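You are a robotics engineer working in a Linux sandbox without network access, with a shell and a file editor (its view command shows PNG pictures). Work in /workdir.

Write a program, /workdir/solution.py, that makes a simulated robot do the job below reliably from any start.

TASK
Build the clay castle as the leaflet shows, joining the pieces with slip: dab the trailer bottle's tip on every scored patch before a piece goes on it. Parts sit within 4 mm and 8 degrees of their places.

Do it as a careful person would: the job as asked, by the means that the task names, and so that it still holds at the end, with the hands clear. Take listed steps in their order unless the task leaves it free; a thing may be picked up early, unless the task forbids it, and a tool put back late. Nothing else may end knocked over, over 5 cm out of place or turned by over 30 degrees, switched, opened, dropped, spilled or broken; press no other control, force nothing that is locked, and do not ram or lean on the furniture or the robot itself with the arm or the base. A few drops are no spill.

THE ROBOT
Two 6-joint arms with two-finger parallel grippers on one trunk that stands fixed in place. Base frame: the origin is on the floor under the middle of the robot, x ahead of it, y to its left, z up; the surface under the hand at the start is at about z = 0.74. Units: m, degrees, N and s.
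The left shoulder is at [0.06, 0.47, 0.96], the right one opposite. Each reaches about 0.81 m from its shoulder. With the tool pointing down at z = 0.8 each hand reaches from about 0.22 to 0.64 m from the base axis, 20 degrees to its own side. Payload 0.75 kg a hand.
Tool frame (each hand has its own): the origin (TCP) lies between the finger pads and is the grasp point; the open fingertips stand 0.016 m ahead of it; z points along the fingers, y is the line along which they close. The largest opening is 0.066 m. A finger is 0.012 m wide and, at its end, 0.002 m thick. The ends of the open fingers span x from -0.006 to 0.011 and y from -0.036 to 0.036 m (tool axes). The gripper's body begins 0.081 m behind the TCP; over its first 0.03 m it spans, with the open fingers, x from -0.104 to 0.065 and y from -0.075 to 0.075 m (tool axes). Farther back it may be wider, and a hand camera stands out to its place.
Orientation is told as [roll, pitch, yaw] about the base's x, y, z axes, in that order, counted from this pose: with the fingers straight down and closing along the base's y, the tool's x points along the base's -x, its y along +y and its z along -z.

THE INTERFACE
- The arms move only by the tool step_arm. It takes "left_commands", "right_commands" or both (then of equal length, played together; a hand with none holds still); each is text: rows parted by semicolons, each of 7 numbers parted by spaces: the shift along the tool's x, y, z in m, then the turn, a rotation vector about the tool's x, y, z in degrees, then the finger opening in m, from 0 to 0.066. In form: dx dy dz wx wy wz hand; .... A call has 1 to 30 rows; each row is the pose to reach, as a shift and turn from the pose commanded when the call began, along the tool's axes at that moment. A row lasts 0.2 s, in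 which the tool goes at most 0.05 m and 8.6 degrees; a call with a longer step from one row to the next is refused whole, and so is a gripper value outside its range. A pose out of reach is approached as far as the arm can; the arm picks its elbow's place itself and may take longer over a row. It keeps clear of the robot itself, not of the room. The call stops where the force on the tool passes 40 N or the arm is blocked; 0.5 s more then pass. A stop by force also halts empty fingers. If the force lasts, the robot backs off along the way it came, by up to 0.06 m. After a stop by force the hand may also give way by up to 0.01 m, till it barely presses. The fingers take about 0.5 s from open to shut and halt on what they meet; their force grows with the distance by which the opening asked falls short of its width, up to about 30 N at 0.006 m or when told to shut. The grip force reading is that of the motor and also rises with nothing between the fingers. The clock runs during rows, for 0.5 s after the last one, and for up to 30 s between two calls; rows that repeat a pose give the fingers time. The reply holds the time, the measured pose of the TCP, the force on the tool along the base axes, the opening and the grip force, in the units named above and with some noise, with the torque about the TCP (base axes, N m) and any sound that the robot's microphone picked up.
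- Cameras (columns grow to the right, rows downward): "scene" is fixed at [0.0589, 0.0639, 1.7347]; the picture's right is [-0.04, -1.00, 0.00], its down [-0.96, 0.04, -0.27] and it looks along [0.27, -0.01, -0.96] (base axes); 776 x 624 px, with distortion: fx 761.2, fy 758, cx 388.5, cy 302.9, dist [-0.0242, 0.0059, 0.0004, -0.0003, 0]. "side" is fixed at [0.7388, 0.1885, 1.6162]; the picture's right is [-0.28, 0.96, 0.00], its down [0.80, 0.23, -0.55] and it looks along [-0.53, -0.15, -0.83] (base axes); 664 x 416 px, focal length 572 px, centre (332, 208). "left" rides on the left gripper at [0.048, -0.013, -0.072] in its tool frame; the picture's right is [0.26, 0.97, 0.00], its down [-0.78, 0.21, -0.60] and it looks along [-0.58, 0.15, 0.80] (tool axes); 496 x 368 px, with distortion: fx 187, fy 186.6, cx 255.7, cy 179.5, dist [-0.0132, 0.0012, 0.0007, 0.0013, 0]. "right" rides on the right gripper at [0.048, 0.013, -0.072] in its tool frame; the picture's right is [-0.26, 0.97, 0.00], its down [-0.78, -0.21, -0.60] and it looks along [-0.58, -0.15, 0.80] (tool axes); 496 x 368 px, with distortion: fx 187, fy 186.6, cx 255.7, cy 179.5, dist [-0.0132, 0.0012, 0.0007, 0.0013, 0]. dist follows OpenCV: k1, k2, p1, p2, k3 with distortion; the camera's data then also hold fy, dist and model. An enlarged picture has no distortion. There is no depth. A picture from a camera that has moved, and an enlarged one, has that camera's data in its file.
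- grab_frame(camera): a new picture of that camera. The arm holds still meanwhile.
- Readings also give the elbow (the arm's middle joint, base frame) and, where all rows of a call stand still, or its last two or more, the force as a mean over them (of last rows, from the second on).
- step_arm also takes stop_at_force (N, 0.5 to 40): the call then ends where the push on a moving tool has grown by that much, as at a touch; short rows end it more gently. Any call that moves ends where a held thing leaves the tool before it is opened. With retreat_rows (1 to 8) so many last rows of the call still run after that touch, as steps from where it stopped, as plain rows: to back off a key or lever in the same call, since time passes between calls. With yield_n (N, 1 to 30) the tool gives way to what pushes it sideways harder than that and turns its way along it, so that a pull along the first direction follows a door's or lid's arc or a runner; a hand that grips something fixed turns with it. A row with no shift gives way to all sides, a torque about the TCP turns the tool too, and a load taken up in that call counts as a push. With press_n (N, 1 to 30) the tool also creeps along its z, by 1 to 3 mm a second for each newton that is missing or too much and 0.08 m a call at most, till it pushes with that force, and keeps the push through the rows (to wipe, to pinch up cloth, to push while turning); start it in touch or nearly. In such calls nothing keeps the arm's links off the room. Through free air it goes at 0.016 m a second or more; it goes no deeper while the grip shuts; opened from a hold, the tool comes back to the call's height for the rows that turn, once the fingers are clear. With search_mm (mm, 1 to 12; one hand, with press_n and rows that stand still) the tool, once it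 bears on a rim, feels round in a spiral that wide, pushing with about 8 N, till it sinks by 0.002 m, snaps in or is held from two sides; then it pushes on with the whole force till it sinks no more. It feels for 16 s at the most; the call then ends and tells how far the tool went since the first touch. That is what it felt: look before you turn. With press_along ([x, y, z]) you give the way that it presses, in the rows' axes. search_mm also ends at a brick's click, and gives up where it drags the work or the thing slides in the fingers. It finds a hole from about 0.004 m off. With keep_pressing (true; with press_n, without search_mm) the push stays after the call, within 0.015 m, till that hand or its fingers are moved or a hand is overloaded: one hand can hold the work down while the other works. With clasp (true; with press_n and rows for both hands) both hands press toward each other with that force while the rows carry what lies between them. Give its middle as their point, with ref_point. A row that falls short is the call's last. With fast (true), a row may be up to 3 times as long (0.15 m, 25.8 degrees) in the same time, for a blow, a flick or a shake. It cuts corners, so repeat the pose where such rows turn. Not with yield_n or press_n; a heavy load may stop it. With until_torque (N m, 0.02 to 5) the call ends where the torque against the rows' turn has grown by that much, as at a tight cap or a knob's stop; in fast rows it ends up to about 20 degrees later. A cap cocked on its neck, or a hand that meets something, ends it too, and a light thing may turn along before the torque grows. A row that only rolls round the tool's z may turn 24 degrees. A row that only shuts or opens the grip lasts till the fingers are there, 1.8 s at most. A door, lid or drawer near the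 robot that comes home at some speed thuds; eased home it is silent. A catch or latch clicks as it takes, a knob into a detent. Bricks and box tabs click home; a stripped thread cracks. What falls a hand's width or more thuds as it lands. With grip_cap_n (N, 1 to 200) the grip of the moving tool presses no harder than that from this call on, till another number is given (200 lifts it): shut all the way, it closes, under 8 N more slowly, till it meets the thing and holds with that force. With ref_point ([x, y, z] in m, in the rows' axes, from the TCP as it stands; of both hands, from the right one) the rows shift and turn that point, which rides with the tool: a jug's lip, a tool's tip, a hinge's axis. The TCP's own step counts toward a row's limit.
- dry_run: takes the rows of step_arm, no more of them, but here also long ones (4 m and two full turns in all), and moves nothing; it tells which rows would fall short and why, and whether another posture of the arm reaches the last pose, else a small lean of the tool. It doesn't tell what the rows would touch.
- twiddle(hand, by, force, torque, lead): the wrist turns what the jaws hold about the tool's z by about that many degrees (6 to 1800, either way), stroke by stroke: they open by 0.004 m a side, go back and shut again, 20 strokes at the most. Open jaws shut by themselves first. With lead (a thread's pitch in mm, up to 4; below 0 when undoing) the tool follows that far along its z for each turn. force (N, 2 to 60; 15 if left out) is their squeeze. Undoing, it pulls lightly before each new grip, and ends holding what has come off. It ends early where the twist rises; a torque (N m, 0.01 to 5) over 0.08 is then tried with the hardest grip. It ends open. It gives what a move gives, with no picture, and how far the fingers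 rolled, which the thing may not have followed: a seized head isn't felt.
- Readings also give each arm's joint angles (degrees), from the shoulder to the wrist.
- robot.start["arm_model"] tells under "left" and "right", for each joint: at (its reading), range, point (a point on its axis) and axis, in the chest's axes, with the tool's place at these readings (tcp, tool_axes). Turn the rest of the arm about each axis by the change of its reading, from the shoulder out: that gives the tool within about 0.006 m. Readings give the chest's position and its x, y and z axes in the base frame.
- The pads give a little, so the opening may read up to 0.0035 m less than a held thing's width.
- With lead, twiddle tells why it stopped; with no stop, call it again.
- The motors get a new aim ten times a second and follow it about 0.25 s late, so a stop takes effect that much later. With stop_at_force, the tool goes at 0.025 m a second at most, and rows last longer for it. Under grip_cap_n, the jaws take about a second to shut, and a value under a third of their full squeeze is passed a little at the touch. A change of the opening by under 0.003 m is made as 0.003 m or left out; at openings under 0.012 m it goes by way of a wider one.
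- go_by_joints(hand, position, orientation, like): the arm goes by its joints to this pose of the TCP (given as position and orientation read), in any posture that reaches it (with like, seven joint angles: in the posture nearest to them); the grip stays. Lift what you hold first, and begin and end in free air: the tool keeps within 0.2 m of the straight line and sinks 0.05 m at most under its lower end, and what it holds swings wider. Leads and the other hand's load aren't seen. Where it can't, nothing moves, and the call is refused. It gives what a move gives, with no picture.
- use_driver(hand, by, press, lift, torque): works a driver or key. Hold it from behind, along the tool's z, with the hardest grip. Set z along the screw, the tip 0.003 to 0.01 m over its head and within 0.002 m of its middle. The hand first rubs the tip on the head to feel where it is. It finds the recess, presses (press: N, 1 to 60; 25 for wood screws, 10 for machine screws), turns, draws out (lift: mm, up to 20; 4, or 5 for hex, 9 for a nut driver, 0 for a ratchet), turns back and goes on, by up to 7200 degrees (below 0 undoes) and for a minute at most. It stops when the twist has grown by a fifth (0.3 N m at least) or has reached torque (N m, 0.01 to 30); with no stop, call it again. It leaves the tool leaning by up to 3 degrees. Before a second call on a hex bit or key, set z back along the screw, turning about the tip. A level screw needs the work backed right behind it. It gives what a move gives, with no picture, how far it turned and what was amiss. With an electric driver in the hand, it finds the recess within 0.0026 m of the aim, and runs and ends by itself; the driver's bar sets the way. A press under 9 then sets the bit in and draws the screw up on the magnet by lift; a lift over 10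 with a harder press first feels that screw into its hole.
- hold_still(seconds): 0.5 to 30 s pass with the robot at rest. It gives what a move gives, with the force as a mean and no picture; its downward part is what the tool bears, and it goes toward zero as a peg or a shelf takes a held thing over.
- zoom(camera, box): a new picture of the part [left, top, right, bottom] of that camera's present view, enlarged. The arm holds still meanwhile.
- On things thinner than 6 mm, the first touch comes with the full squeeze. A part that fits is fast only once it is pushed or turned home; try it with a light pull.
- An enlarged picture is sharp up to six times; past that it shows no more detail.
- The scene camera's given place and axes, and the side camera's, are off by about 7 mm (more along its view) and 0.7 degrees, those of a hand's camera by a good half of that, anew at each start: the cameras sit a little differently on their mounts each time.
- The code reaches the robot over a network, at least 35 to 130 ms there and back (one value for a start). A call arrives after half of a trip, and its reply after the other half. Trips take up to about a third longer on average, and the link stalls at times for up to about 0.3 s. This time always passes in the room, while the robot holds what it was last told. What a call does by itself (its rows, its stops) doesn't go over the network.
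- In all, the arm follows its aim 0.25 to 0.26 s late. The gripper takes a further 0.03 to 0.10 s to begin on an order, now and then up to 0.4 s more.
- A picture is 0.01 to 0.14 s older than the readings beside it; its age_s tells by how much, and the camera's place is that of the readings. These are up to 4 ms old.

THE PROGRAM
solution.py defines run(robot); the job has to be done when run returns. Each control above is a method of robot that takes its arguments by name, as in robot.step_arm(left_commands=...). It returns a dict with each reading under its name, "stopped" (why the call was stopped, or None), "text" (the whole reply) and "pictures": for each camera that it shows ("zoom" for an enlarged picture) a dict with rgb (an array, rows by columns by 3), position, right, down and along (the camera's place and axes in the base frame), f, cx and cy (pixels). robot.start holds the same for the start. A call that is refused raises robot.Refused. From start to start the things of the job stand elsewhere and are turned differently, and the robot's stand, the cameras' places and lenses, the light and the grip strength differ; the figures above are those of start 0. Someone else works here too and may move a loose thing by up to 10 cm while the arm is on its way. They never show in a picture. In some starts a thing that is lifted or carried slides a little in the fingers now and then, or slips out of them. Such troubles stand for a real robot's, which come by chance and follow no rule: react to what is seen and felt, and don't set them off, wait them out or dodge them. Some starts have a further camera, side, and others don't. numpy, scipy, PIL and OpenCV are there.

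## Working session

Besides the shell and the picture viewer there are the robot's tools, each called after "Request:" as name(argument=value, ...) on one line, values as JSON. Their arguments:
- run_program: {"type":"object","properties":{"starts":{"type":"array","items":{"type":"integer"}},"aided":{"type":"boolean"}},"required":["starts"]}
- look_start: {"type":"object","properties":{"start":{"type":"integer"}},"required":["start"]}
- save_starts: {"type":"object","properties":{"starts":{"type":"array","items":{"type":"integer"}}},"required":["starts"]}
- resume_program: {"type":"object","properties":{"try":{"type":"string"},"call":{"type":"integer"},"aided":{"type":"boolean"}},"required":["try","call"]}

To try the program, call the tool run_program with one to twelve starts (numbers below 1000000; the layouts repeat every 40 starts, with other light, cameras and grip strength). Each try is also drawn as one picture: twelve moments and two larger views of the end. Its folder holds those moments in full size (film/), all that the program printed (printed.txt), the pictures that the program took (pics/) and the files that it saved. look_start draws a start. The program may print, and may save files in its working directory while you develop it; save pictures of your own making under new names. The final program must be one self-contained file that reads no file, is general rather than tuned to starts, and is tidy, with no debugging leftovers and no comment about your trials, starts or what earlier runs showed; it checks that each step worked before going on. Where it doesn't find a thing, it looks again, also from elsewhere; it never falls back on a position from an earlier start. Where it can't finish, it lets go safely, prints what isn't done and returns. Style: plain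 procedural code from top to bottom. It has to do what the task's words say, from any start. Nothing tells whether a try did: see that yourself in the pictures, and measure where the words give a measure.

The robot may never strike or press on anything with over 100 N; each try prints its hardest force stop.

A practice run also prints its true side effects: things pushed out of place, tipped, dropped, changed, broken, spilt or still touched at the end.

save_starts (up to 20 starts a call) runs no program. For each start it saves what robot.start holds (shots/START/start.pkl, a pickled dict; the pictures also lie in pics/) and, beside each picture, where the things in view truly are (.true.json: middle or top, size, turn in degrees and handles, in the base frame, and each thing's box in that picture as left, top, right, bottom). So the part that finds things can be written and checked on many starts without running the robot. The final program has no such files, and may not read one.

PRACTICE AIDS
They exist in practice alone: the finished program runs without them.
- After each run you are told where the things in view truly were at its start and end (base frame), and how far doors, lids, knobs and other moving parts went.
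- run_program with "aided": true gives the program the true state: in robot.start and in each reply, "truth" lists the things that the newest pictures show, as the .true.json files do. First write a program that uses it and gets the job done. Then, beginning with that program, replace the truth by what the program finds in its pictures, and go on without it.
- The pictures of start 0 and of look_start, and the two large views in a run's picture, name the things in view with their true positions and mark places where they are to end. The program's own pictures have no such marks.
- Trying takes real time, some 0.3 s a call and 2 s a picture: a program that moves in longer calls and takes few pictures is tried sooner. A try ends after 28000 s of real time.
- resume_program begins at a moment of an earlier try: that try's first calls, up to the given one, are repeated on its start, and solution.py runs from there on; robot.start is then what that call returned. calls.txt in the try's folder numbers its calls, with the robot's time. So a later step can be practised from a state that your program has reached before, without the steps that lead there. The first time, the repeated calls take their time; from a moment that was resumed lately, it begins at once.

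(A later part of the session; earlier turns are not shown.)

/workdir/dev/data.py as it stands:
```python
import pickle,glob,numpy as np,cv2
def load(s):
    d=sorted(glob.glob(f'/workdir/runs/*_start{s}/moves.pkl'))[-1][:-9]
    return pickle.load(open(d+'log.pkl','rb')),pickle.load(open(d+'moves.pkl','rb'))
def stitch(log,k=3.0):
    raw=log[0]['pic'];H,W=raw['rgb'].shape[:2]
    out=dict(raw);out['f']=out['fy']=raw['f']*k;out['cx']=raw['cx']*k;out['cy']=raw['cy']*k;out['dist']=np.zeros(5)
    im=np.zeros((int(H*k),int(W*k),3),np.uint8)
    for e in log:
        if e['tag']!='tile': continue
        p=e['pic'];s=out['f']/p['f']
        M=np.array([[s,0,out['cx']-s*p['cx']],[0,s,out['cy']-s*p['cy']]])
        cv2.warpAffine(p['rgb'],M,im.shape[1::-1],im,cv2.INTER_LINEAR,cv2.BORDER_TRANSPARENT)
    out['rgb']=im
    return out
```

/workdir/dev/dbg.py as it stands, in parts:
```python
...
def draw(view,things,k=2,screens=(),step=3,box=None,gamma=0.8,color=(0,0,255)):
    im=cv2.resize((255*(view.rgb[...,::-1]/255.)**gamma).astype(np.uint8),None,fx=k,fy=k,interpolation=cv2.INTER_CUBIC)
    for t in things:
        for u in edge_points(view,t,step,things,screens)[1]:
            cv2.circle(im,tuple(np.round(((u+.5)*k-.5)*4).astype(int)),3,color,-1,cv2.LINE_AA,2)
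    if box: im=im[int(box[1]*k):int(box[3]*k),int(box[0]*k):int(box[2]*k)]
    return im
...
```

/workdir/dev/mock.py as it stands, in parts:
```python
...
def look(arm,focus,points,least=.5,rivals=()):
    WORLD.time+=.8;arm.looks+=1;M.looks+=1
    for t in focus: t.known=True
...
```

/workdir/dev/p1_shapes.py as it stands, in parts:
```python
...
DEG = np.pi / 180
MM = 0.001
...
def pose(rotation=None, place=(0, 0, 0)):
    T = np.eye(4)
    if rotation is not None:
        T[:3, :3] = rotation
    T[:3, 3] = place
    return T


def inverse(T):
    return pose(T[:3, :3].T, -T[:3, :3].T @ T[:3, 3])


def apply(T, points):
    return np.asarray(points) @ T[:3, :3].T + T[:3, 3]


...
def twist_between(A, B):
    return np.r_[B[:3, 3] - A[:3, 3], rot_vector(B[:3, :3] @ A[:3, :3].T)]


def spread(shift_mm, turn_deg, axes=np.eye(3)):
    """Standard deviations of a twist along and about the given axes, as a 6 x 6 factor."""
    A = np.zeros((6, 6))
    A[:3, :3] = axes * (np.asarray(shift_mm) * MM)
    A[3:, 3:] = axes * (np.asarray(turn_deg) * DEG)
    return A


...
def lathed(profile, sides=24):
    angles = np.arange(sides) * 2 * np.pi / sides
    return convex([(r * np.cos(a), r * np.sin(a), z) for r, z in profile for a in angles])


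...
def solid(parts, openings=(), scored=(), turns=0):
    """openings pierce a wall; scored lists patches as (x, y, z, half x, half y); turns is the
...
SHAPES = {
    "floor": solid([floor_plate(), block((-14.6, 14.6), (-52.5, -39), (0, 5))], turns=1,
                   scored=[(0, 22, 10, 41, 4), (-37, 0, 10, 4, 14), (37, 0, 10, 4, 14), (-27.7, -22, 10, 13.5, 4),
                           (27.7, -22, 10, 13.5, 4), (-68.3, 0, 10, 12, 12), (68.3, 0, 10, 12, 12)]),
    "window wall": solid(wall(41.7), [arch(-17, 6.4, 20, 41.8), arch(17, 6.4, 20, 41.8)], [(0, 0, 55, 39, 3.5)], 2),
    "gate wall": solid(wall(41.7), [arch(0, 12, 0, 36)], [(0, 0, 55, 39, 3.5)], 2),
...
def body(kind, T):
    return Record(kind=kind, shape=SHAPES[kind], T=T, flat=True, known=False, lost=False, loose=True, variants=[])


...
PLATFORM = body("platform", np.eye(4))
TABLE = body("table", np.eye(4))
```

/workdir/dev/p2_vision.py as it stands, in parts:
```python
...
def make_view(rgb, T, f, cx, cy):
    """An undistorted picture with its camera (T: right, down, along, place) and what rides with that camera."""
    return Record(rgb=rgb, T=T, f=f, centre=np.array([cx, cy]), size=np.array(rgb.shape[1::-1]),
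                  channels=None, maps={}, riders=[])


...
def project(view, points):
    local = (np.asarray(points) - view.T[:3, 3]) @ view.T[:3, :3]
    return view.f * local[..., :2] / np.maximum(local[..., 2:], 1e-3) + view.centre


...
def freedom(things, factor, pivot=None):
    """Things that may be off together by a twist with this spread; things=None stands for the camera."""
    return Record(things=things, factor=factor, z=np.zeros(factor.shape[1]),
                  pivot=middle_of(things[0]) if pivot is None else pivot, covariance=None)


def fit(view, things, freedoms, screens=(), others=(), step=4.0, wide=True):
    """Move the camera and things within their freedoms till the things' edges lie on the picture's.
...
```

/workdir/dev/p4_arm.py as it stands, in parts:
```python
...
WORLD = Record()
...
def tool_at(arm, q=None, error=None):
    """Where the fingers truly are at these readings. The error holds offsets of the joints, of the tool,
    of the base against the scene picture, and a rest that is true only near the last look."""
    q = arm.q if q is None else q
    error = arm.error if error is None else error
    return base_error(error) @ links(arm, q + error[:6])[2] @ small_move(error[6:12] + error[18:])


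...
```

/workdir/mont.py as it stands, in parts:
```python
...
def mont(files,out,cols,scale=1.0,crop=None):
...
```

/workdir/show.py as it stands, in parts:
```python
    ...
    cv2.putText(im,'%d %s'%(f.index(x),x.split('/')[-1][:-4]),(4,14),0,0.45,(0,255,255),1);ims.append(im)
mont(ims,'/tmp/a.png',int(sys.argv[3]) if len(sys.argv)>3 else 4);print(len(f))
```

```bash
cd /workdir && python3 - <<'EOF'
s=open('dev/p1_shapes.py').read()
s=s.replace("    return pose(T[:3, :3].T, -T[:3, :3].T @ T[:3, 3])\n","    return np.linalg.inv(T)\n")
open('dev/p1_shapes.py','w').write(s)
EOF
cat /tmp/mock1.txt | cut -c1-400; cut -c1-230 runs/029_start43/printed.txt | head -150
```

```text
90 s: no grasp takes the short wall to its place
97 s: no grasp takes the short wall to its place
98 s: no grasp takes the short wall to its place
99 s: no grasp takes the short wall to its place
100 s: no grasp takes the short wall to its place
101 s: no grasp takes the short wall to its place
102 s: no grasp takes the short wall to its place
103 s: no grasp takes the short wall to its place
104 s: no grasp takes the short wall to its place
105 s: no grasp takes the short wall to its place
106 s: no grasp takes the short wall to its place
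107 s: no grasp takes the short wall to its place
108 s: no grasp takes the short wall to its place
109 s: no grasp takes the short wall to its place
110 s: no grasp takes the short wall to its place
111 s: no grasp takes the short wall to its place
112 s: no grasp takes the short wall to its place
113 s: no grasp takes the short wall to its place
114 s: no grasp takes the short wall to its place
115 s: no grasp takes the short wall to its place
Not done: a window wall is not on the castle.
Not done: a short wall is not on the castle.
Not done: a short wall is not on the castle.
Not done: a gate wall is not on the castle.
Not done: a roof is not on the castle.
Not done: a turret is not on the castle.
Not done: a spire is not on the castle.
Not done: a tower is not on the castle.
Not done: a tower is not on the castle.
Not done: a cone is not on the castle.
Not done: a cone is not on the castle.
== 19: 115s looks 15 age 0 cpu 22 route 0.2s cost 6.0 hits set()
   l:win 30>30
395 s: no grasp takes the turret to its place
401 s: no grasp takes the turret to its place
403 s: no grasp takes the turret to its place
405 s: no grasp takes the turret to its place
406 s: no grasp takes the turret to its place
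408 s: no grasp takes the turret to its place
410 s: no grasp takes the turret to its place
412 s: no grasp takes the turret to its place
414 s: no grasp takes the turret to its place
416 s: no grasp takes the turret to its place
418 s: no grasp takes the turret to its place
420 s: no grasp takes the turret to its place
421 s: no grasp takes the turret to its place
423 s: no grasp takes the turret to its place
425 s: no grasp takes the turret to its place
427 s: no grasp takes the turret to its place
429 s: no grasp takes the turret to its place
431 s: no grasp takes the turret to its place
433 s: no grasp takes the turret to its place
435 s: no grasp takes the turret to its place
Not done: a turret is not on the castle.
Not done: a spire is not on the castle.
Not done: a tower is not on the castle.
Not done: a tower is not on the castle.
Not done: a cone is not on the castle.
Not done: a cone is not on the castle.
== 4: 435s looks 63 age 136 cpu 42 route 0.7s cost 7.8 hits set()
   l:sho 30>60 B20/121 r:win 30>30* r:sho 0>0* r:sho 30>30* r:gat 20>20* B20/121 r:roo 0>0*
68 s: no grasp takes the short wall to its place
80 s: no grasp takes the short wall to its place
93 s: no grasp takes the short wall to its place
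106 s: no grasp takes the short wall to its place
119 s: no grasp takes the short wall to its place
127 s: no grasp takes the short wall to its place
131 s: no grasp takes the short wall to its place
134 s: no grasp takes the short wall to its place
137 s: no grasp takes the short wall to its place
141 s: no grasp takes the short wall to its place
144 s: no grasp takes the short wall to its place
147 s: no grasp takes the short wall to its place
151 s: no grasp takes the short wall to its place
154 s: no grasp takes the short wall to its place
157 s: no grasp takes the short wall to its place
160 s: no grasp takes the short wall to its place
163 s: no grasp takes the short wall to its place
166 s: no grasp takes the short wall to its place
169 s: no grasp takes the short wall to its place
172 s: no grasp takes the short wall to its place
Not done: a window wall is not on the castle.
Not done: a short wall is not on the castle.
Not done: a short wall is not on the castle.
Not done: a gate wall is not on the castle.
Not done: a roof is not on the castle.
Not done: a turret is not on the castle.
Not done: a spire is not on the castle.
Not done: a tower is not on the castle.
Not done: a tower is not on the castle.
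Not done: a cone is not on the castle.
Not done: a cone is not on the castle.
== 32: 172s looks 11 age 0 cpu 102 route 2.0s cost 5.4 hits set()
   l:win 30>30
737 s: the right hand has no free way
== 8: 936s looks 129 age 163 cpu 15 route 2.1s cost 7.4 hits set()
   l:win 20>20 l:sho 20>20 l:gat 10>10 B20/121 r:win 30>30* l:sho 10>10 r:sho 40>40* r:sho 20>20* r:gat 20>20* B20/121 r:roo 30>30* B20/121 r:tur 30>30* l:tow 19>30 B30/121 r:spi 30>30* l:tow 30>30* r:tow 40>50 r:tow 20>20* B20/121 r:con 40>40* r:con 10>10*
== 12: 787s looks 115 age 133 cpu 16 route 3.4s cost 6.2 hits set()
   B20/121 l:win 0>0* l:sho 0>0* l:sho 10>10* l:gat 0>0* B20/121 r:roo 10>10* B20/121 l:tur 20>20* l:tow 33>60 B30/121 l:spi 10>10* l:tow 10>10* r:tow 20>20* B20/121 l:con 20>20* r:con 0>0*
== 24: 873s looks 123 age 143 cpu 15 route 2.4s cost 6.2 hits set()
   l:sho 0>0 B20/121 l:win 40>40* l:sho 30>30* r:sho 20>20* l:gat 30>30* B20/121 r:roo 20>20* B20/121 l:tur 30>30* l:tow 18>20 l:tow 30>60 B30/121 r:spi 20>20* l:tow 30>60* r:tow 20>20* B20/121 l:con 20>20* r:con 10>10*
468 s: no grasp takes the tower to its place
479 s: no grasp takes the tower to its place
484 s: no grasp takes the tower to its place
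500 s: no grasp takes the tower to its place
529 s: no grasp takes the tower to its place
545 s: no grasp takes the tower to its place
551 s: no grasp takes the tower to its place
559 s: no grasp takes the tower to its place
566 s: no grasp takes the tower to its place
573 s: no grasp takes the tower to its place
579 s: no grasp takes the tower to its place
586 s: no grasp takes the tower to its place
592 s: no grasp takes the tower to its place
598 s: no grasp takes the tower to its place
604 s: no grasp takes the tower to its place
610 s: no grasp takes the tower to its place
617 s: no grasp takes the tower to its place
624 s: no grasp takes the tower to its place
630 s: no grasp takes the tower to its place
636 s: no grasp takes the tower to its place
Not done: a spire is not on the castle.
Not done: a tower is not on the castle.
Not done: a tower is not on the castle.
Not done: a cone is not on the castle.
Not done: a cone is not on the castle.
== 22: 636s looks 71 age 139 cpu 173 route 5.5s cost 3.2 hits set()
   l:sho 0>0 B20/121 r:win 30>30* r:sho 0>0* r:sho 0>0* r:gat 20>20* B20/121 r:roo 0>0* B20/121 r:tur 0>0*
== 27: 835s looks 120 age 134 cpu 14 route 3.0s cost 8.9 hits set()
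   B20/121 l:win 20>20* l:sho 20>20* l:sho 30>30* l:gat 20>20* B20/121 r:roo 30>30* B20/121 l:tur 38>60* l:tow 19>0 l:tow 10>10 B40/105 l:spi 20>20* l:tow 40>50* r:tow 20>20* B20/121 l:con 0>0* r:con 20>20*
== 31: 809s looks 115 age 150 cpu 13 route 2.4s cost 5.8 hits set()
   B20/121 l:win 30>30* l:sho 30>30* r:sho 10>10* l:gat 30>30* B20/121 r:roo 20>20* B20/121 l:tur 4>60* l:tow 0>0 B30/121 r:spi 20>20* l:tow 20>20* r:tow 10>10* B20/121 l:con 30>30* r:con 10>10*
== 2: 792s looks 115 age 140 cpu 12 route 0.8s cost 3.3 hits set()
   l:sho 0>0 B20/121 r:win 30>30* r:sho 0>0* r:sho 0>0* r:gat 20>20* B20/121 r:roo 0>0* B20/121 l:tur 30>50* B20/121 r:spi 10>10* r:tow 0>0* r:tow 30>30* B20/121 r:con 0>0* r:con 0>0*
== 6: 819s looks 118 age 143 cpu 13 route 1.5s cost 4.1 hits set()
   l:sho 0>0 B20/121 l:win 20>20* l:sho 20>20* r:sho 0>0* l:gat 20>20* B20/121 r:roo 10>10* B20/121 l:tur 7>40* l:tow 0>0 B20/121 l:spi 20>20* l:tow 10>10* r:tow 10>10* B20/121 r:con 20>20* r:con 10>10*
== 9: 846s looks 121 age 149 cpu 14 route 2.0s cost 9.9 hits set()
   l:sho 10>10 B30/121 l:win 40>40* l:sho 30>30* r:sho 30>60* l:gat 30>30* r:roo 0>0 B20/121 l:roo 30>30* B20/121 l:tur 30>30* l:tow 20>20 B30/121 l:spi 30>30* l:tow 20>20* r:tow 40>40* B20/121 l:con 40>40* r:con 40>40*
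== 11: 818s looks 115 age 144 cpu 13 route 0.9s cost 4.4 hits set()
   l:sho 0>0 B20/121 l:win 20>20* l:sho 20>20* r:sho 0>0* l:gat 20>20* B20/121 r:roo 0>0* B20/121 r:tur 0>0* B20/121 r:spi 20>20* l:tow 20>60* r:tow 30>30* B20/121 r:con 10>10* r:con 10>10*
== 16: 797s looks 118 age 134 cpu 14 route 1.2s cost 8.7 hits set()
   l:sho 0>0 B20/121 r:win 10>10* r:sho 0>0* r:sho 0>0* r:gat 0>0* B20/121 r:roo 0>0* B20/121 r:tur 20>20* l:tow 30>0 B20/121 r:spi 10>10* r:tow 10>10* l:tow 30>60* B20/121 r:con 10>10* r:con 20>20*
== 17: 794s looks 115 age 144 cpu 15 route 1.8s cost 5.8 hits set()
   B20/121 l:win 20>20* l:sho 10>10* r:sho 0>0* l:gat 20>20* B20/121 r:roo 10>10* B20/121 r:tur 10>10* l:tow 30>60 B20/121 r:spi 10>10* l:tow 10>10* r:tow 10>10* B20/121 r:con 20>20* r:con 10>10*
== 20: 817s looks 118 age 145 cpu 16 route 1.1s cost 6.8 hits set()
   B20/121 r:win 40>40* r:sho 30>30* r:sho 30>30* r:gat 30>30* B20/121 r:roo 40>40* B20/121 r:tur 10>10* l:tow 0>0 l:tow 10>20 B20/121 r:spi 0>0* r:tow 10>10* l:tow 40>50* B20/121 r:con 0>0* r:con 10>10*
== 26: 860s looks 124 age 136 cpu 17 route 1.2s cost 5.6 hits set()
   l:win 20>20 l:sho 10>10 l:sho 0>0 B20/121 r:win 0>0* r:sho 10>10* r:sho 20>20* r:gat 30>30* B20/121 r:roo 0>0* B20/121 r:tur 0>0* l:tow 30>60 B20/121 r:spi 0>0* l:tow 40>40* r:tow 10>10* B20/121 r:con 10>10* r:con 0>0*
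== 28: 844s looks 120 age 138 cpu 17 route 2.0s cost 12.1 hits set()
   l:sho 40>50 B20/121 l:win 20>20* l:sho 10>10* l:sho 40>40* l:gat 20>20* B20/121 r:roo 10>10* B20/121 r:tur 20>20* l:tow 4>10 B20/121 r:spi 10>10* l:tow 10>10* r:tow 33>60* B20/121 r:con 20>20* r:con 0>0*
== 29: 845s looks 121 age 143 cpu 16 route 1.2s cost 6.4 hits set()
   l:sho 0>0 B20/121 l:win 40>40* r:sho 30>30* r:sho 10>10* l:gat 30>30* B20/121 r:roo 10>10* l:tur 0>0 B20/121 r:tur 10>10* l:tow 0>0 B20/121 r:spi 20>20* l:tow 43>60* r:tow 10>10* B20/121 r:con 30>30* r:con 0>0*
== 38: 783s looks 115 age 133 cpu 15 route 0.9s cost 6.3 hits set()
   B20/121 r:win 30>30* r:sho 0>0* r:sho 0>0* r:gat 20>20* B20/121 r:roo 0>0* B20/121 r:tur 30>30* l:tow 0>0 B20/121 r:spi 0>0* l:tow 30>30* r:tow 30>60* B20/121 r:con 0>0* r:con 10>10*
[    0 c0 p0] recover 
[    9 c11 p7] P1 19.0s lost [] tipped [('bottle', 0), ('turret', 0), ('cone', 0)] unknown ['window wall', 'window wall', 'turret']
[   37 c13 p7]     fingers 66.0 -> 65.9
[   37 c14 p8]   find_fingers -> True 0.1s
[   37 c15 p9] L2 l q0.98 0.2s tool[ 1.4 -3.2 -2.8][ 1.7 -3.3 1.6]
[   39 c17 p10] L3 l q1.06 0.2s tool[-0.9 -0.7 -0.6][ 0.5 0.5 -0.4]
[   42 c19 p11] L4 l q1.00 0.1s tool[ 1.2 -1.  0.4][ 0. -0.1 -0. ]
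[   51 c22 p11]     fingers 66.0 -> 65.9
[   51 c23 p12]   find_fingers -> True 0.1s
[   51 c24 p13] L5 r q1.08 0.2s tool[-1. -2.5 -0.4][-1.7 0.8 2.8]
[   53 c26 p14] L6 r q1.00 0.2s tool[ 0.5 -1.4 0.2][-0.1 -0.5 -0.1]
[   56 c28 p15] L7 r q1.03 0.2s tool[-0.4 -0.2 -0.1][ 0.1 0.1 -0.1]
[   56 c28 p15] ROUND ['window wall', 'short wall', 'short wall', 'gate wall']
[   58 c30 p16] L8 r q0.91 0.1s tool[0.1 0.3 0.1][-0. -0.  0.1] turret(138,0.94)[ 0.6 -0.9 -0.8][1.3 0.9 0.1]
[   63 c32 p17] L9 r q0.92 0.1s tool[ 0.4 -0.5 -0.4][-0.  0.1 0.1] turret(137,0.95)[-0.4 1.1 -0.2][-2.2 -0.4 -0.5]
[   66 c34 p18] L10 r q0.96 0.1s tool[ 0.1 1.9 -0.1][0. 0. 0.] cone(88,0.99)[-0.  0.1 0.3][-0.3 0.3 -0. ]
[   70 c36 p19] L11 r q0.91 0.1s tool[1. 0. 0.2][ 0.1 0.1 -0. ] cone(87,0.94)[-0.1 0.1 0.2][ 0.2 -0.4 0. ]
[   70 c36 p19] pick short wall left tilt 20 at [449.5 134.7 748. ] cost 3.8
[   80 c38 p19]     settle miss [-2.3 1.  1.7][ 0.1 0.8 -0.3] F [-3.6, 3.2, 2.2]
[   80 c39 p20] L12 l q0.74 0.1s tool[ 2.6 -0.5 0.5][-0.1 -0.4 -0.1] short wall(166,0.76)[-0.6 -0.  0. ][-0.  0.  0.4]
[   82 c40 p20]     settle miss [ 1.9 -1.6 3. ][-0.6 -0.5 -0.1] F [1.6, -0.8, 2.3]
[   84 c41 p20]     settle miss [ 1.5 -1.2 1.1][-0.2 -0.4 0.1] F [0.5, -0.8, 2.9]
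[   87 c42 p20]     settle miss [-0.1 0.4 0.5][ 0.1 -0.1 -0.3] F [1.0, 0.2, 1.5]
[   88 c43 p20]     fingers 0.0 -> 9.4
[   89 c44 p20] put_down short wall on board
[   95 c45 p20]     settle miss [-0.7 1.2 -2. ][0.5 0.1 0.1] F [-0.6, 2.2, 1.8]
[   95 c46 p21] L13 l q0.65/0.99 0.2s tool[ 0.7 1.4 -0.4][ 0.2 0.3 -0. ] held(202)[ 0.5 -0.3 0.9][0.6 0.2 0.4] true-mine [-1.7 -1.1  0.6]
[   97 c47 p21]     settle miss [-0.1 0.1 -1.9][-0.2 0.3 0.1] F [1.9, -1.8, 2.0]
[   97 c48 p22] L14 l q0.67/0.99 0.2s tool[ 0.2 -0.  0.2][-0.1 0. -0.1] held(206)[0.1 0.1 0.1][0. 0.2 0.1] true-mine [-1.9 -1.   1. ]
[  100 c49 p22]     settle touch miss [0.5 0.1 2.2][-0.1 -0.1 -0.1] F [0.0, -0.6, 3.4]
[  100 c49 p22]   touch_down -> -0.3 0.0s
[  101 c50 p22]     fingers 33.6 -> 33.1
[  103 c52 p23] L15 l q0.63 0.3s tool[-0.1 -0.1 -0.2][ 0.1 -0.1 0.1] short wall(172,0.65)[0. 0.2 0. ][-0.1 0.1 0.3]
[  103 c52 p23] pick bottle right tilt 20 at [ 447.1 -462.5  760. ] cost 0.1
[  115 c54 p23]     settle miss [ 1.9 1.2 -2.8][-0.1 -0.1 0.3] F [1.3, 0.7, 2.2]
[  115 c55 p24] L16 r q0.94 0.1s tool[ 0.2 -0.2 -0.1][-0.1 0. -0. ] bottle(155,0.96)[-0.2 0.6 0.3][0.1 0.2 0. ]
[  117 c56 p24]     settle miss [-0.2 -0.5 0.5][-0.2 0. -0.4] F [0.0, -0.7, 2.0]
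[  119 c57 p24]     fingers 0.0 -> 37.1
[  120 c58 p24] dab_patch floor [-30.8  22.   10. ] grip 20 in view True
[  125 c59 p24]     settle miss [ 0.8 -1.3 -0.6][0. 0.3 0.2] F [0.1, -0.8, 2.6]
[  125 c60 p25] L17 r q0.88/0.98 0.1s tool[ 0. -0.2 -0. ][ 0.1 -0.1 -0. ] floor(186,1.00)[0.2 0.1 0. ][-0.  0. -0.2] held(179)[-1.3 -0.7 -3.4][ 0.1 0.3 -0.3] true-mine [ 4.  -2.4 -4.6]
[  128 c61 p25]     settle miss [-1.1 -0.5 -0.8][-0.4 -0.1 -0. ] F [1.3, 0.3, 1.7]
[  128 c62 p26] L18 r q0.85/0.98 0.1s tool[0. 0.1 0.1][ 0. -0.1 -0. ] floor(207,1.00)[-0.1 0. -0. ][-0. 0. -0.] held(178)[-0.1 0. -0.1][ 0. -0. -0.] true-mine [ 4.6 -2.5 -5.2]
[  130 c63 p26]     settle touch miss [-0.3 1.2 6.4][ 0.3 -0.  0.1] F [3.7, 1.0, 11.3]
[  130 c63 p26]   touch_down -> 3.9 0.0s
[  133 c64 p26]     settle touch miss [-1.1 0.7 3.7][0.4 0.2 0.1] F [-1.7, -1.8, 7.0]
[  133 c64 p26]   touch_down -> 1.2 0.0s
[  135 c65 p26]     settle touch miss [ 0.7 -0.1 2.8][ 0.2 0. -0.1] F [1.9, 0.0, 7.2]
[  135 c65 p26]   touch_down -> 0.3 0.0s
[  138 c66 p26]     settle touch miss [-0.4 -0.  2.6][ 0.4 -0. -0. ] F [3.6, 2.1, 9.7]
[  138 c66 p26]   touch_down -> 0.1 0.0s
[  140 c67 p26]     settle touch miss [ 0.1 -0.2 2.7][ 0.1 -0.2 0. ] F [0.9, 0.4, 6.2]
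[  140 c67 p26]   touch_down -> 0.2 0.0s
[  142 c69 p27] L19 r q0.88/0.96 0.1s tool[-0.2 0. -0.5][-0.1 0. -0. ] floor(203,0.98)[ 0.3 -0.1 0. ][ 0. 0. -0.] held(182)[ 0.4 0.2 -0.3][-0.1 0.2 0. ] true-mine [ 5.4 -2.6 -4.8]
[  142 c69 p27] dab_patch floor [-37.  -10.5  10. ] grip 20 in view True
[  145 c70 p27]     settle miss [-0.3 -0.9 -0.5][0.1 0.1 0.3] F [-0.6, -0.7, 0.8]
[  145 c71 p28] L20 r q0.87/0.98 0.1s tool[ 0.3 -0.1 0.7][0.1 0. 0. ] floor(127,1.00)[-0.3 0.1 -0. ][-0. 0. 0.] held(184)[ 0.3 0. -0.3][-0.  0.2 -0. ] true-mine [ 3.9 -1.8 -5.9]
[  147 c72 p28]     settle miss [ 0.3 -0.2 -1.1][-0.  0. -0.2] F [0.9, 0.2, 0.7]
[  147 c73 p29] L21 r q0.93/0.96 0.1s tool[-0.3 0.1 0.2][ 0. -0.1 -0. ] floor(138,0.98)[ 0.1 -0.1 -0. ][-0. 0. -0.] held(171)[-1. -0.4 0.3][ 0.3 -0.9 -0.2] true-mine [ 4.1 -1.4 -5.7]
[  150 c74 p29]     settle touch miss [-0.8 2.9 6.9][ 0.3 -0.3 -0. ] F [3.3, 1.9, 11.0]
[  150 c74 p29]   touch_down -> 4.4 0.0s
[  152 c75 p29]     settle touch miss [-0.3 1.6 3.8][ 0.2 -0.2 -0. ] F [1.2, 1.2, 7.7]
[  152 c75 p29]   touch_down -> 1.3 0.0s
[  155 c76 p29]     settle touch miss [0.7 1.1 3.2][ 0.3 0.1 -0.3] F [0.0, 0.4, 5.8]
[  155 c76 p29]   touch_down -> 0.7 0.0s
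[  156 c78 p30] L22 r q0.84/0.98 0.2s tool[-0.1 -0.2 -0.9][-0. 0. 0.] floor(127,1.00)[-0.  0.2 0. ][0. 0. 0.] held(186)[ 2.2 1. -0.8][-0.6 1.5 0.2] true-mine [ 4.7 -3.1 -4.5]
[  156 c78 p30] dab_patch floor [ 37.  -10.5  10. ] grip 21 in view True
[  160 c79 p30]     settle miss [0.6 0. 0.7][-0. -0.2 -0.3] F [0.2, -0.5, 0.3]
[  160 c80 p31] L23 r q0.87/0.97 0.1s tool[0.1 0. 0.4][-0.  0.1 -0. ] floor(115,0.99)[0.1 0.2 0. ][ 0. -0. -0.] held(188)[0.1 0.1 0.1][-0.  0.1 0.1] true-mine [ 3.9 -3.6 -4.7]
[  162 c81 p31]     settle miss [-0.1 1. -0.2][-0.3 -0.2 0.1] F [1.0, 0.4, 0.3]
[  162 c82 p32] L24 r q0.87/0.97 0.1s tool[0.2 0.1 0.2][0. 0. 0.] floor(118,0.99)[-0. -0.2 0. ][ 0. -0. 0.] held(188)[0. 0. 0.][-0.1 0.1 -0.1] true-mine [ 3.4 -4.  -5.7]
[  164 c83 p32]     settle touch miss [0.5 0.3 6.8][ 0.6 -0.1 -0.1] F [2.3, 0.1, 13.3]
[  164 c83 p32]   touch_down -> 4.3 0.0s
[  167 c84 p32]     settle touch miss [-1.2 0.6 3.9][0.4 0.2 0.2] F [0.0, -0.7, 9.7]
[  167 c84 p32]   touch_down -> 1.4 0.0s
[  169 c85 p32]     settle touch miss [-1.3 0.2 3.1][0.3 0.2 0.2] F [3.0, 0.7, 8.9]
[  169 c85 p32]   touch_down -> 0.6 0.0s
[  171 c87 p33] L25 r q0.87/0.98 0.1s tool[ 0. -0.1 -0.4][-0.1 0. -0. ] floor(116,1.00)[ 0.1 -0.1 0. ][ 0. -0. 0.] held(189)[ 0.3 0.1 -0.2][-0.  0.2 0.1] true-mine [ 3.5 -3.7 -5.1]
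[  171 c87 p33] dab_patch floor [-37.8 -22.   10. ] grip 22 in view True
[  174 c88 p33]     settle miss [-0.4 -0.4 -0.5][ 0.3 0.3 -0.3] F [1.4, 1.2, 1.2]
[  174 c89 p34] L26 r q0.87/0.98 0.2s tool[0.2 0. 0.5][0. 0. 0.] floor(127,1.00)[-0.4 -0.3 -0. ][-0.  0. -0.1] held(187)[-0.1 -0.1 -0. ][ 0.1 -0.1 -0. ] true-mine [ 3.5 -1.8 -5.5]
[  176 c90 p34]     settle miss [-0.4 1.3 0.7][-0.3 -0.3 0.6] F [0.5, 1.0, 1.1]
[  176 c91 p35] L27 r q0.88/0.96 0.2s tool[-0. -0.2 0. ][ 0.  0.1 -0. ] floor(135,0.98)[ 0. -0.2 -0. ][-0. 0. -0.] held(187)[ 0.2 0.1 -0.2][-0.1 0.2 0. ] true-mine [ 4.  -2.2 -5.5]
[  178 c92 p35]     settle touch miss [-0.6 -0.3 6.9][0.5 0.1 0. ] F [-4.1, -3.4, 8.2]
[  178 c92 p35]   touch_down -> 4.4 0.0s
[  181 c93 p35]     settle touch miss [-0.2 -0.6 4. ][0.3 0.1 0. ] F [-2.1, -2.4, 6.0]
[  181 c93 p35]   touch_down -> 1.5 0.0s
[  183 c94 p35]     settle touch miss [-0.7 0.8 3.1][ 0.2 -0.  0.2] F [0.7, 0.4, 9.1]
[  183 c94 p35]   touch_down -> 0.6 0.0s
[  185 c96 p36] L28 r q0.85/0.98 0.1s tool[ 0.1 0. -0.3][ 0. -0.1 0. ] floor(143,1.00)[0. 0.1 0. ][0. 0. 0.] held(188)[-0.1 -0.1 0.1][ 0. -0.1 -0. ] true-mine [ 3.9 -2.1 -4.5]
[  185 c96 p36] dab_patch floor [ 17.6 -22.   10. ] grip 22 in view True
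[  188 c97 p36]     settle miss [ 0.4 -0.5 0.2][0. 0.2 0. ] F [-0.4, 0.0, 0.9]
[  188 c98 p37] L29 r q0.86/0.94 0.1s tool[-0.1 -0.1 0.2][ 0. 0. -0.] floor(149,0.96)[0.4 0.2 0. ][-0.  0.  0.1] held(186)[0.1 0.1 0.2][-0.  0.1 0.1] true-mine [ 4.8 -1.8 -4.8]
[  190 c99 p37]     settle miss [0.6 0.5 0.1][ 0.1 -0.4 0. ] F [-0.5, 0.5, 1.7]
[  190 c100 p38] L30 r q0.88/0.97 0.2s tool[ 0.1 -0.3 -0. ][-0. 0. -0.] floor(134,0.99)[-0. -0.1 0. ][-0. 0. -0.] held(187)[-0. -0. 0.][ 0. -0. -0.] true-mine [ 4.8 -1.7 -4.8]
[  192 c101 p38]     settle touch miss [-0.8 0.7 6.7][0.2 0.1 0.1] F [1.7, 1.8, 12.1]
[  192 c101 p38]   touch_down -> 4.2 0.0s
[  195 c102 p38]     settle touch miss [-1.1 0.2 3.9][ 0.1 0.3 -0.1] F [0.9, 0.2, 7.6]
[  195 c102 p38]   touch_down -> 1.4 0.0s
[  198 c103 p38]     settle touch miss [-0.8 -0.  2.9][ 0.2 0.2 -0.1] F [-0.7, -1.5, 7.2]
[  198 c103 p38]   touch_down -> 0.4 0.0s
[  199 c105 p39] L31 r q0.86/0.98 0.1s tool[ 0.6 0.2 -0.2][-0.  0.1 -0. ] floor(143,1.00)[-0.1 -0.2 0. ][0. 0. 0.] held(185)[-0.1 -0.1 -0. ][ 0.1 -0.1 0. ] true-mine [ 4.5 -1.7 -4.9]
[  199 c105 p39] put_down bottle on stand
[  203 c106 p39]     settle miss [-0.4 0.9 -0.2][-0. -0.1 -0.3] F [1.4, -0.1, 1.5]
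[  203 c107 p40] L32 r q0.82/0.90 0.2s tool[-0.4 0.4 0. ][-0.1 -0.1 0.1] stand(78,0.92)[-0.2 0.5 0. ][-0. 0. -0.] held(245)[ 0.2 -0.3 4.3][ 0.2 -0.7 -0.1] true-mine [ 3.6 -0.3  0.1]
[  205 c108 p40]     settle miss [0.1 0.4 0.5][0.1 0. 0.2] F [0.4, -1.0, 0.8]
[  205 c109 p41] L33 r q0.82/0.91 0.2s tool[0.1 0.7 0.1][-0.1 -0.1 0. ] stand(81,0.93)[ 0.3 0.4 -0. ][-0. 0. -0.] held(253)[ 0.2 0.1 -0.1][-0.  0.1 -0. ] true-mine [ 3.8 -0.5  0.3]
[  208 c110 p41]     settle touch miss [ 0.3 -0.6 2.6][0.3 0.1 0. ] F [2.0, -1.7, 10.4]
[  208 c110 p41]   touch_down -> 0.1 0.0s
[  209 c111 p41]     fingers 62.4 -> 61.9
[  210 c112 p41] pick window wall right tilt 30 at [505.2  -2.9 748. ] cost 1.5
[  216 c113 p41]     settle miss [-0.1 -2.4 -1.2][-0.5 0.4 0.2] F [-2.0, -2.8, 1.8]
[  216 c114 p42] L34 r q0.79 0.1s tool[ 1.8 -0.4 1.4][-0.1 -0.4 0.6] window wall(241,0.81)[2.5 0.8 0. ][-0.  0.1 0.8]
[  218 c115 p42]     settle miss [0.5 1.5 1.7][ 0.2 -0.4 0.2] F [-0.8, -0.4, 1.9]
[  221 c116 p42]     settle miss [1.3 0.5 2.1][ 0.4 0. -0.2] F [0.9, 0.6, 3.0]
[  223 c117 p42]     settle miss [-0.6 0.6 -1. ][-0.1 -0.2 0.1] F [1.5, 0.1, 2.1]
[  224 c118 p42]     fingers 0.0 -> 9.0
[  225 c119 p42] join window wall
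[  228 c120 p42]     settle miss [-0.7 -0.3 -0.4][-0.1 -0.1 0. ] F [0.9, -0.6, 1.1]
[  228 c121 p43] L35 r q0.80/0.90 0.1s tool[-1. -0.1 -1.5][-0.  0.1 -0.3] floor(120,0.94)[1.5 0.3 0. ][-0.  0.  0.2] held(295)[-0. -0.2 -2. ][ 0.7 -0.2 -0.1] true-mine [1.2 0.3 0.3]
[  230 c122 p43]     settle miss [-0.2 0.4 -1.1][-0.1 -0.1 0.4] F [0.9, -0.6, 0.7]
[  230 c123 p44] L36 r q0.81/0.94 0.1s tool[0.1 0.1 0. ][ 0. -0. -0.] floor(107,0.96)[-0.2 -0.1 0. ][-0.  0.  0.1] held(293)[-0.1 0.1 -0.2][-0. -0.1 -0. ] true-mine [0.9 1.  0.2]
[  233 c124 p44]     settle miss [-0.7 -1.2 -0.5][ 0.1 0.1 -0.3] F [1.0, -0.5, 0.8]
[  233 c125 p45] L37 r q0.78/0.88 0.1s tool[ 0. -0.4 0.2][-0. 0. -0.] floor(125,0.90)[ 0.1 -0.1 -0. ][-0.  0. -0.1] held(294)[0. 0. 0.][-0.1 0. -0. ] true-mine [ 0.7  0.9 -0.4]
[  236 c126 p45]     settle touch miss [1.1 0. 3.1][ 0.1 -0.1 0.2] F [-1.0, -1.8, 5.9]
[  236 c126 p45]   touch_down -> 0.6 0.0s
[  236 c127 p46] L38 r q0.79/0.87 0.1s tool[-0.1 0. -0.1][ 0. -0. -0.] floor(124,0.89)[ 0.2 -0.1 0. ][-0. 0. 0.] held(295)[-0.  0.1 0. ][-0.1 -0. -0. ] true-mine [ 1.   1.3 -0.3]
[  237 c128 p46]     fingers 33.6 -> 33.1
[  238 c130 p47] L39 r q0.86 0.1s tool[ 0.  0.1 -0.3][-0.  0.1 -0. ] window wall(262,0.88)[ 0.  0.1 -0. ][-0.1 -0.  0. ] floor(113,1.00)[-0.1 -0.3 0. ][ 0.1 -0.  0.2]
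solution.py:2215: RuntimeWarning: invalid value encountered in arccos
  return round(float(np.arccos(-tool[2, 2]) / DEG))
Traceback (most recent call last):
  File "solution.py", line 2264, in run
    work(robot)
    ~~~~^^^^^^^
  File "solution.py", line 2069, in work
    build_round([step for step in steps if step.joined is None])
    ~~~~~~~~~~~^^^^^^^^^^^^^^^^^^^^^^^^^^^^^^^^^^^^^^^^^^^^^^^^^
  File "solution.py", line 2257, in build_round
    _build_round(steps)
    ~~~~~~~~~~~~^^^^^^^
  File "solution.py", line 2023, in build_round
    pick(piece, carry)
    ~~~~^^^^^^^^^^^^^^
  File "solution.py", line 2205, in outer
    say(name, describe(*a, **k))
              ~~~~~~~~^^^^^^^^^
  File "solution.py", line 2218, in <lambda>
    traced("pick", lambda p, c: f"{p.kind} {c.arm.name} tilt {tilt_deg(p.T @ c.grasp)} at {p.T[:3, 3] / MM} cost {c.cost:.1f}")
                                                              ~~~~~~~~^^^^^^^^^^^^^^^
```

View /workdir/runs/029_start54/film.png

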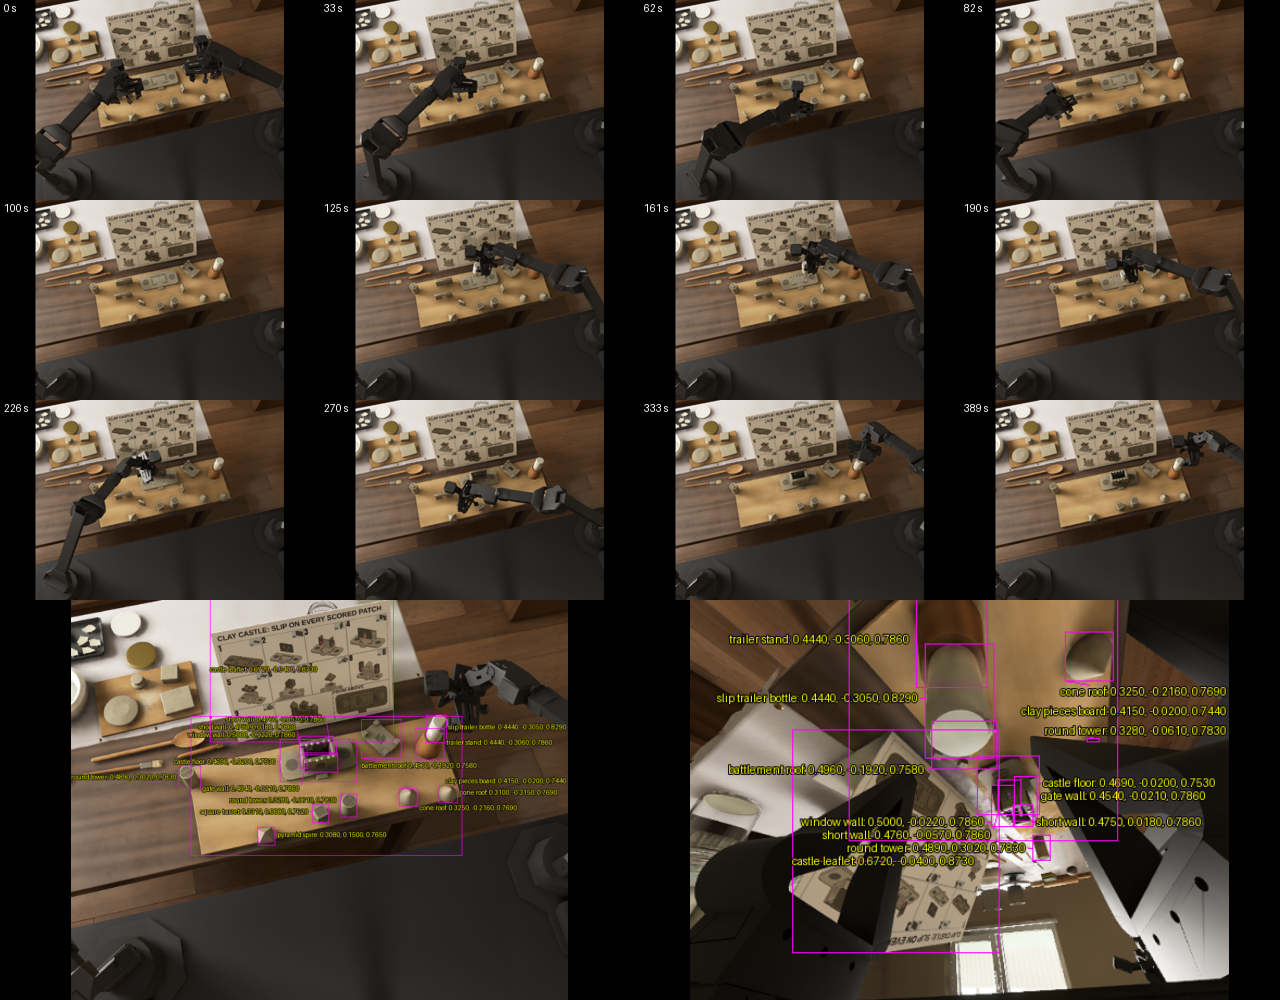

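```bash
cd /workdir && ls runs/029_start43 | head -30 | tr '\n' ' '; cat mont.py; cat > dev/lk.py <<'EOF'
import sys,cv2,glob
sys.path.insert(0,'/workdir')
from mont import mont
run=sys.argv[1];ims=[]
for n in sys.argv[2].split():
    f=glob.glob('/workdir/runs/%s/**/[LP]%03d.jpg'%(run,int(n)),recursive=True)[0];im=cv2.imread(f);cv2.putText(im,n,(5,25),0,.8,(0,255,255),2);ims.append(im)
cols=int(sys.argv[3]) if len(sys.argv)>3 else 2;w=int(sys.argv[4]) if len(sys.argv)>4 else 700
import numpy as np
ims=[cv2.resize(i,(w,int(w*ims[0].shape[0]/ims[0].shape[1])),interpolation=cv2.INTER_AREA) for i in ims]
while len(ims)%cols: ims.append(ims[0]*0)
cv2.imwrite('/tmp/a.png',np.vstack([np.hstack(ims[i:i+cols]) for i in range(0,len(ims),cols)]))
EOF
python3 dev/lk.py 029_start43 "16 19 32 38" 2 700; python3 -c "
import cv2;print(cv2.imread('/workdir/runs/029_start43/L019.jpg').shape)"
```

```text
L002.jpg L002.pkl L003.jpg L003.pkl L004.jpg L004.pkl L005.jpg L005.pkl L006.jpg L006.pkl L007.jpg L007.pkl L008.jpg L008.pkl L009.jpg L009.pkl L010.jpg L010.pkl L011.jpg L011.pkl L012.jpg L012.pkl L013.jpg L013.pkl L014.jpg L014.pkl L015.jpg L015.pkl L016.jpg L016.pkl import sys,cv2,numpy as np
def mont(files,out,cols,scale=1.0,crop=None):
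    ims=[]
    for f in files:
        im=cv2.imread(f) if isinstance(f,str) else f
        if im is None: im=np.zeros((100,100,3),np.uint8)
        if crop: im=im[crop[1]:crop[3],crop[0]:crop[2]]
        if scale!=1: im=cv2.resize(im,None,fx=scale,fy=scale,interpolation=cv2.INTER_AREA if scale<1 else cv2.INTER_CUBIC)
        ims.append(im)
    h=max(i.shape[0] for i in ims);w=max(i.shape[1] for i in ims)
    rows=(len(ims)+cols-1)//cols
    M=np.zeros((rows*h,cols*w,3),np.uint8)
    for k,i in enumerate(ims):
        M[k//cols*h:k//cols*h+i.shape[0],k%cols*w:k%cols*w+i.shape[1]]=i
    cv2.imwrite(out,M)
(369, 496, 3)
```

View /tmp/a.png

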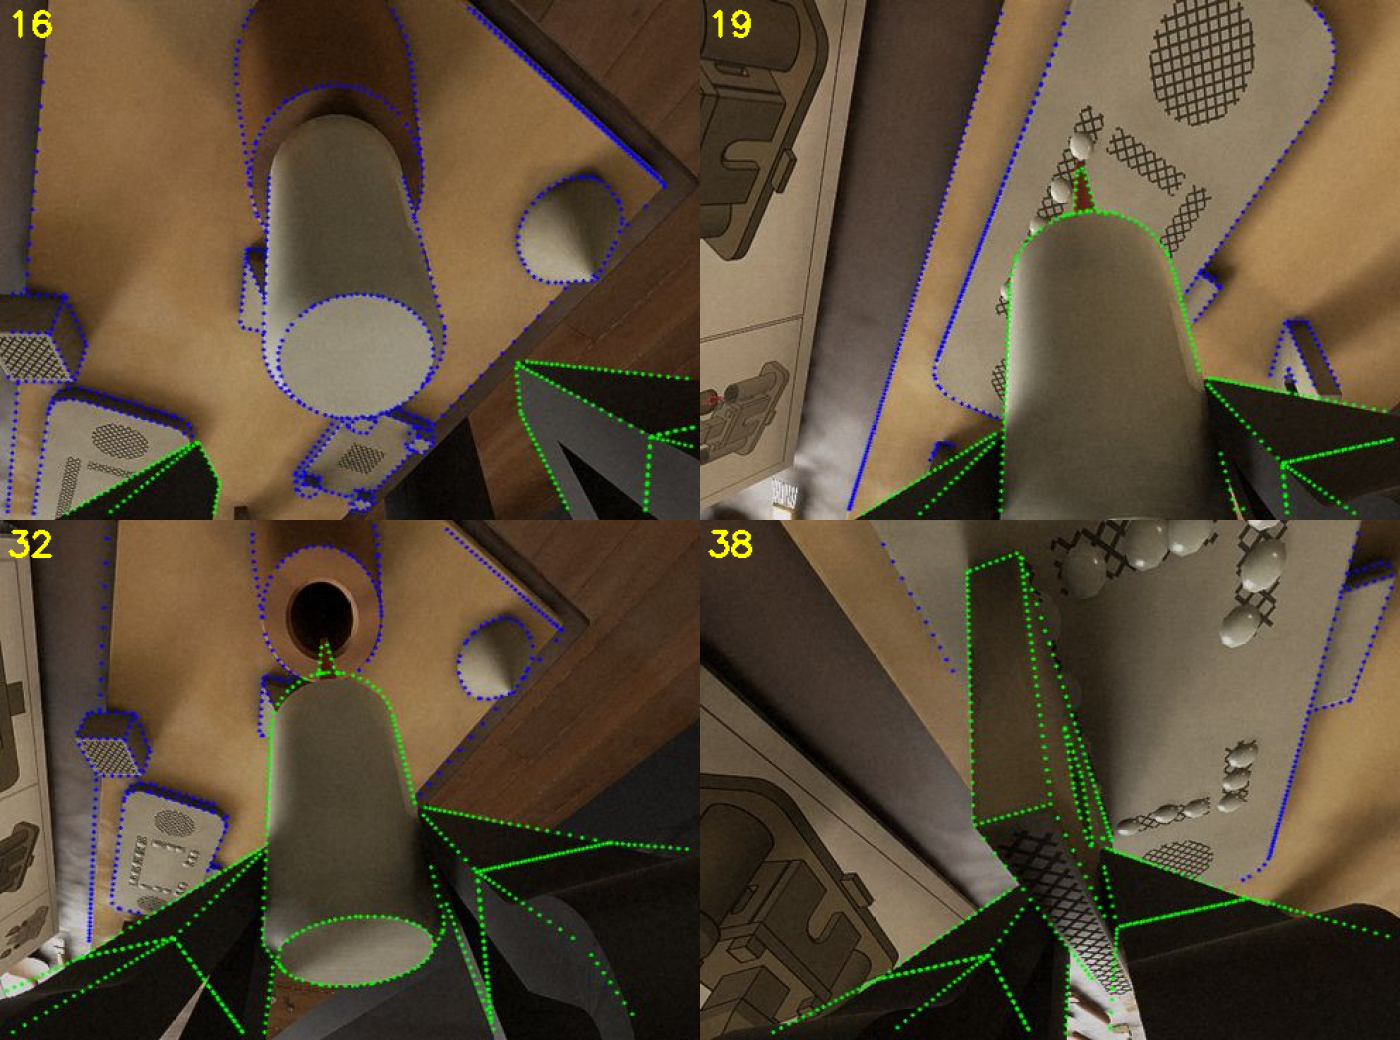

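```bash
cd /workdir && cat > dev/rp.py <<'EOF'
exec(open('/workdir/dev/dbg.py').read())
import io
class Rob:
    class Refused(Exception): pass
class U(pickle.Unpickler):
    def persistent_load(s,p):
        return {'robot':lambda:Rob(),'shape':lambda:SHAPES[p[1]],'fixed':lambda:{'platform':PLATFORM,'table':TABLE}[p[1]],'rgb':lambda:None}[p[0]]()
def restore(state):
    w,extra=U(io.BytesIO(state)).load();vars(WORLD).clear();vars(WORLD).update(w);return extra
def rundir(run): return glob.glob('/workdir/runs/%s*'%run)[0] if not os.path.isdir('/workdir/runs/'+run) else '/workdir/runs/'+run
def load_look(run,n):
    state,meta,png,truth=pickle.load(open('%s/L%03d.pkl'%(rundir(run),n),'rb'))
    args=restore(state);pic=dict(meta,rgb=cv2.imdecode(png,1))
    WORLD.robot.zoom=lambda **k:{'pictures':{'zoom':pic}}
    return args,truth
def load_plan(run,n):
    state,cam,jpg=pickle.load(open('%s/P%03d.pkl'%(rundir(run),n),'rb'))
    args=restore(state);return make_view(cv2.imdecode(jpg,1),*cam),args[0]
def tw(A,B):
    t=twist_between(A,B);return '%s%s'%((t[:3]/MM).round(1),(t[3:]/DEG).round(1))
EOF
cat > /tmp/b.py <<'EOF'
exec(open('/workdir/dev/rp.py').read())
import re
from scipy.optimize import least_squares
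views=[]
for run in ['029_start43','029_start50','029_start54','029_start61']:
    L=open(rundir(run)+'/printed.txt').read()
    for n in re.findall(r'L(\d+) r .* stand\(.*held',L):
        args,tr=load_look(run,int(n));v=look(*args);arm=args[0];views.append((v,tool_at(arm)@arm.grip,WORLD.stand.T,run,n))
print(len(views))
def mk(p):
    zs,rs,zt,rt,rn,rn2=p
    return solid([lathed([(rs,zs-5),(19.2,zs),(19.2,zt),(rt,137.7)]),lathed([(11,44),(11,zs-5)],16),lathed([(rn,0),(rn2,44)],12)])
ims=[]
for zs in (61,63,64,65,66,67,68):
    sh=mk((zs,15,133.4,16.1,1,5));ms=[]
    for v,T,_,run,n in views:
        b=body('bottle',T);b.shape=sh;v.riders=v.riders[:2]
        m=fit(v,[b],[freedom([b],spread(1,1))],step=2,wide=False);ms.append(m)
    print(zs,np.mean(ms).round(3),np.round(ms,2))
sh=mk((65.5,15,133.4,16.1,1,5))
for v,T,_,run,n in views[::3]:
    b=body('bottle',T);b.shape=sh;fit(v,[b],[freedom([b],spread(1,1))],step=2,wide=False);u=project(v,apply(b.T,[0,0,.04]))
    ims.append(draw(v,[b],4,v.riders,4,(u[0]-55,max(u[1]-45,0),u[0]+55,u[1]+55),0.55))
mont(ims,'/tmp/a.png',4)
EOF
OMP_NUM_THREADS=1 python3 /tmp/b.py
```

```text
10
61 0.802 [0.84 0.82 0.82 0.8  0.85 0.88 0.79 0.83 0.73 0.67]
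63 0.881 [0.9  0.92 0.87 0.89 0.88 0.9  0.89 0.94 0.79 0.82]
64 0.905 [0.93 0.93 0.88 0.91 0.91 0.93 0.91 0.92 0.86 0.88]
65 0.876 [0.91 0.91 0.83 0.84 0.9  0.87 0.89 0.91 0.84 0.87]
66 0.82 [0.92 0.94 0.74 0.76 0.79 0.77 0.91 0.9  0.72 0.75]
67 0.751 [0.82 0.79 0.73 0.74 0.77 0.77 0.75 0.76 0.64 0.74]
68 0.759 [0.82 0.81 0.74 0.75 0.77 0.75 0.75 0.77 0.69 0.76]
```

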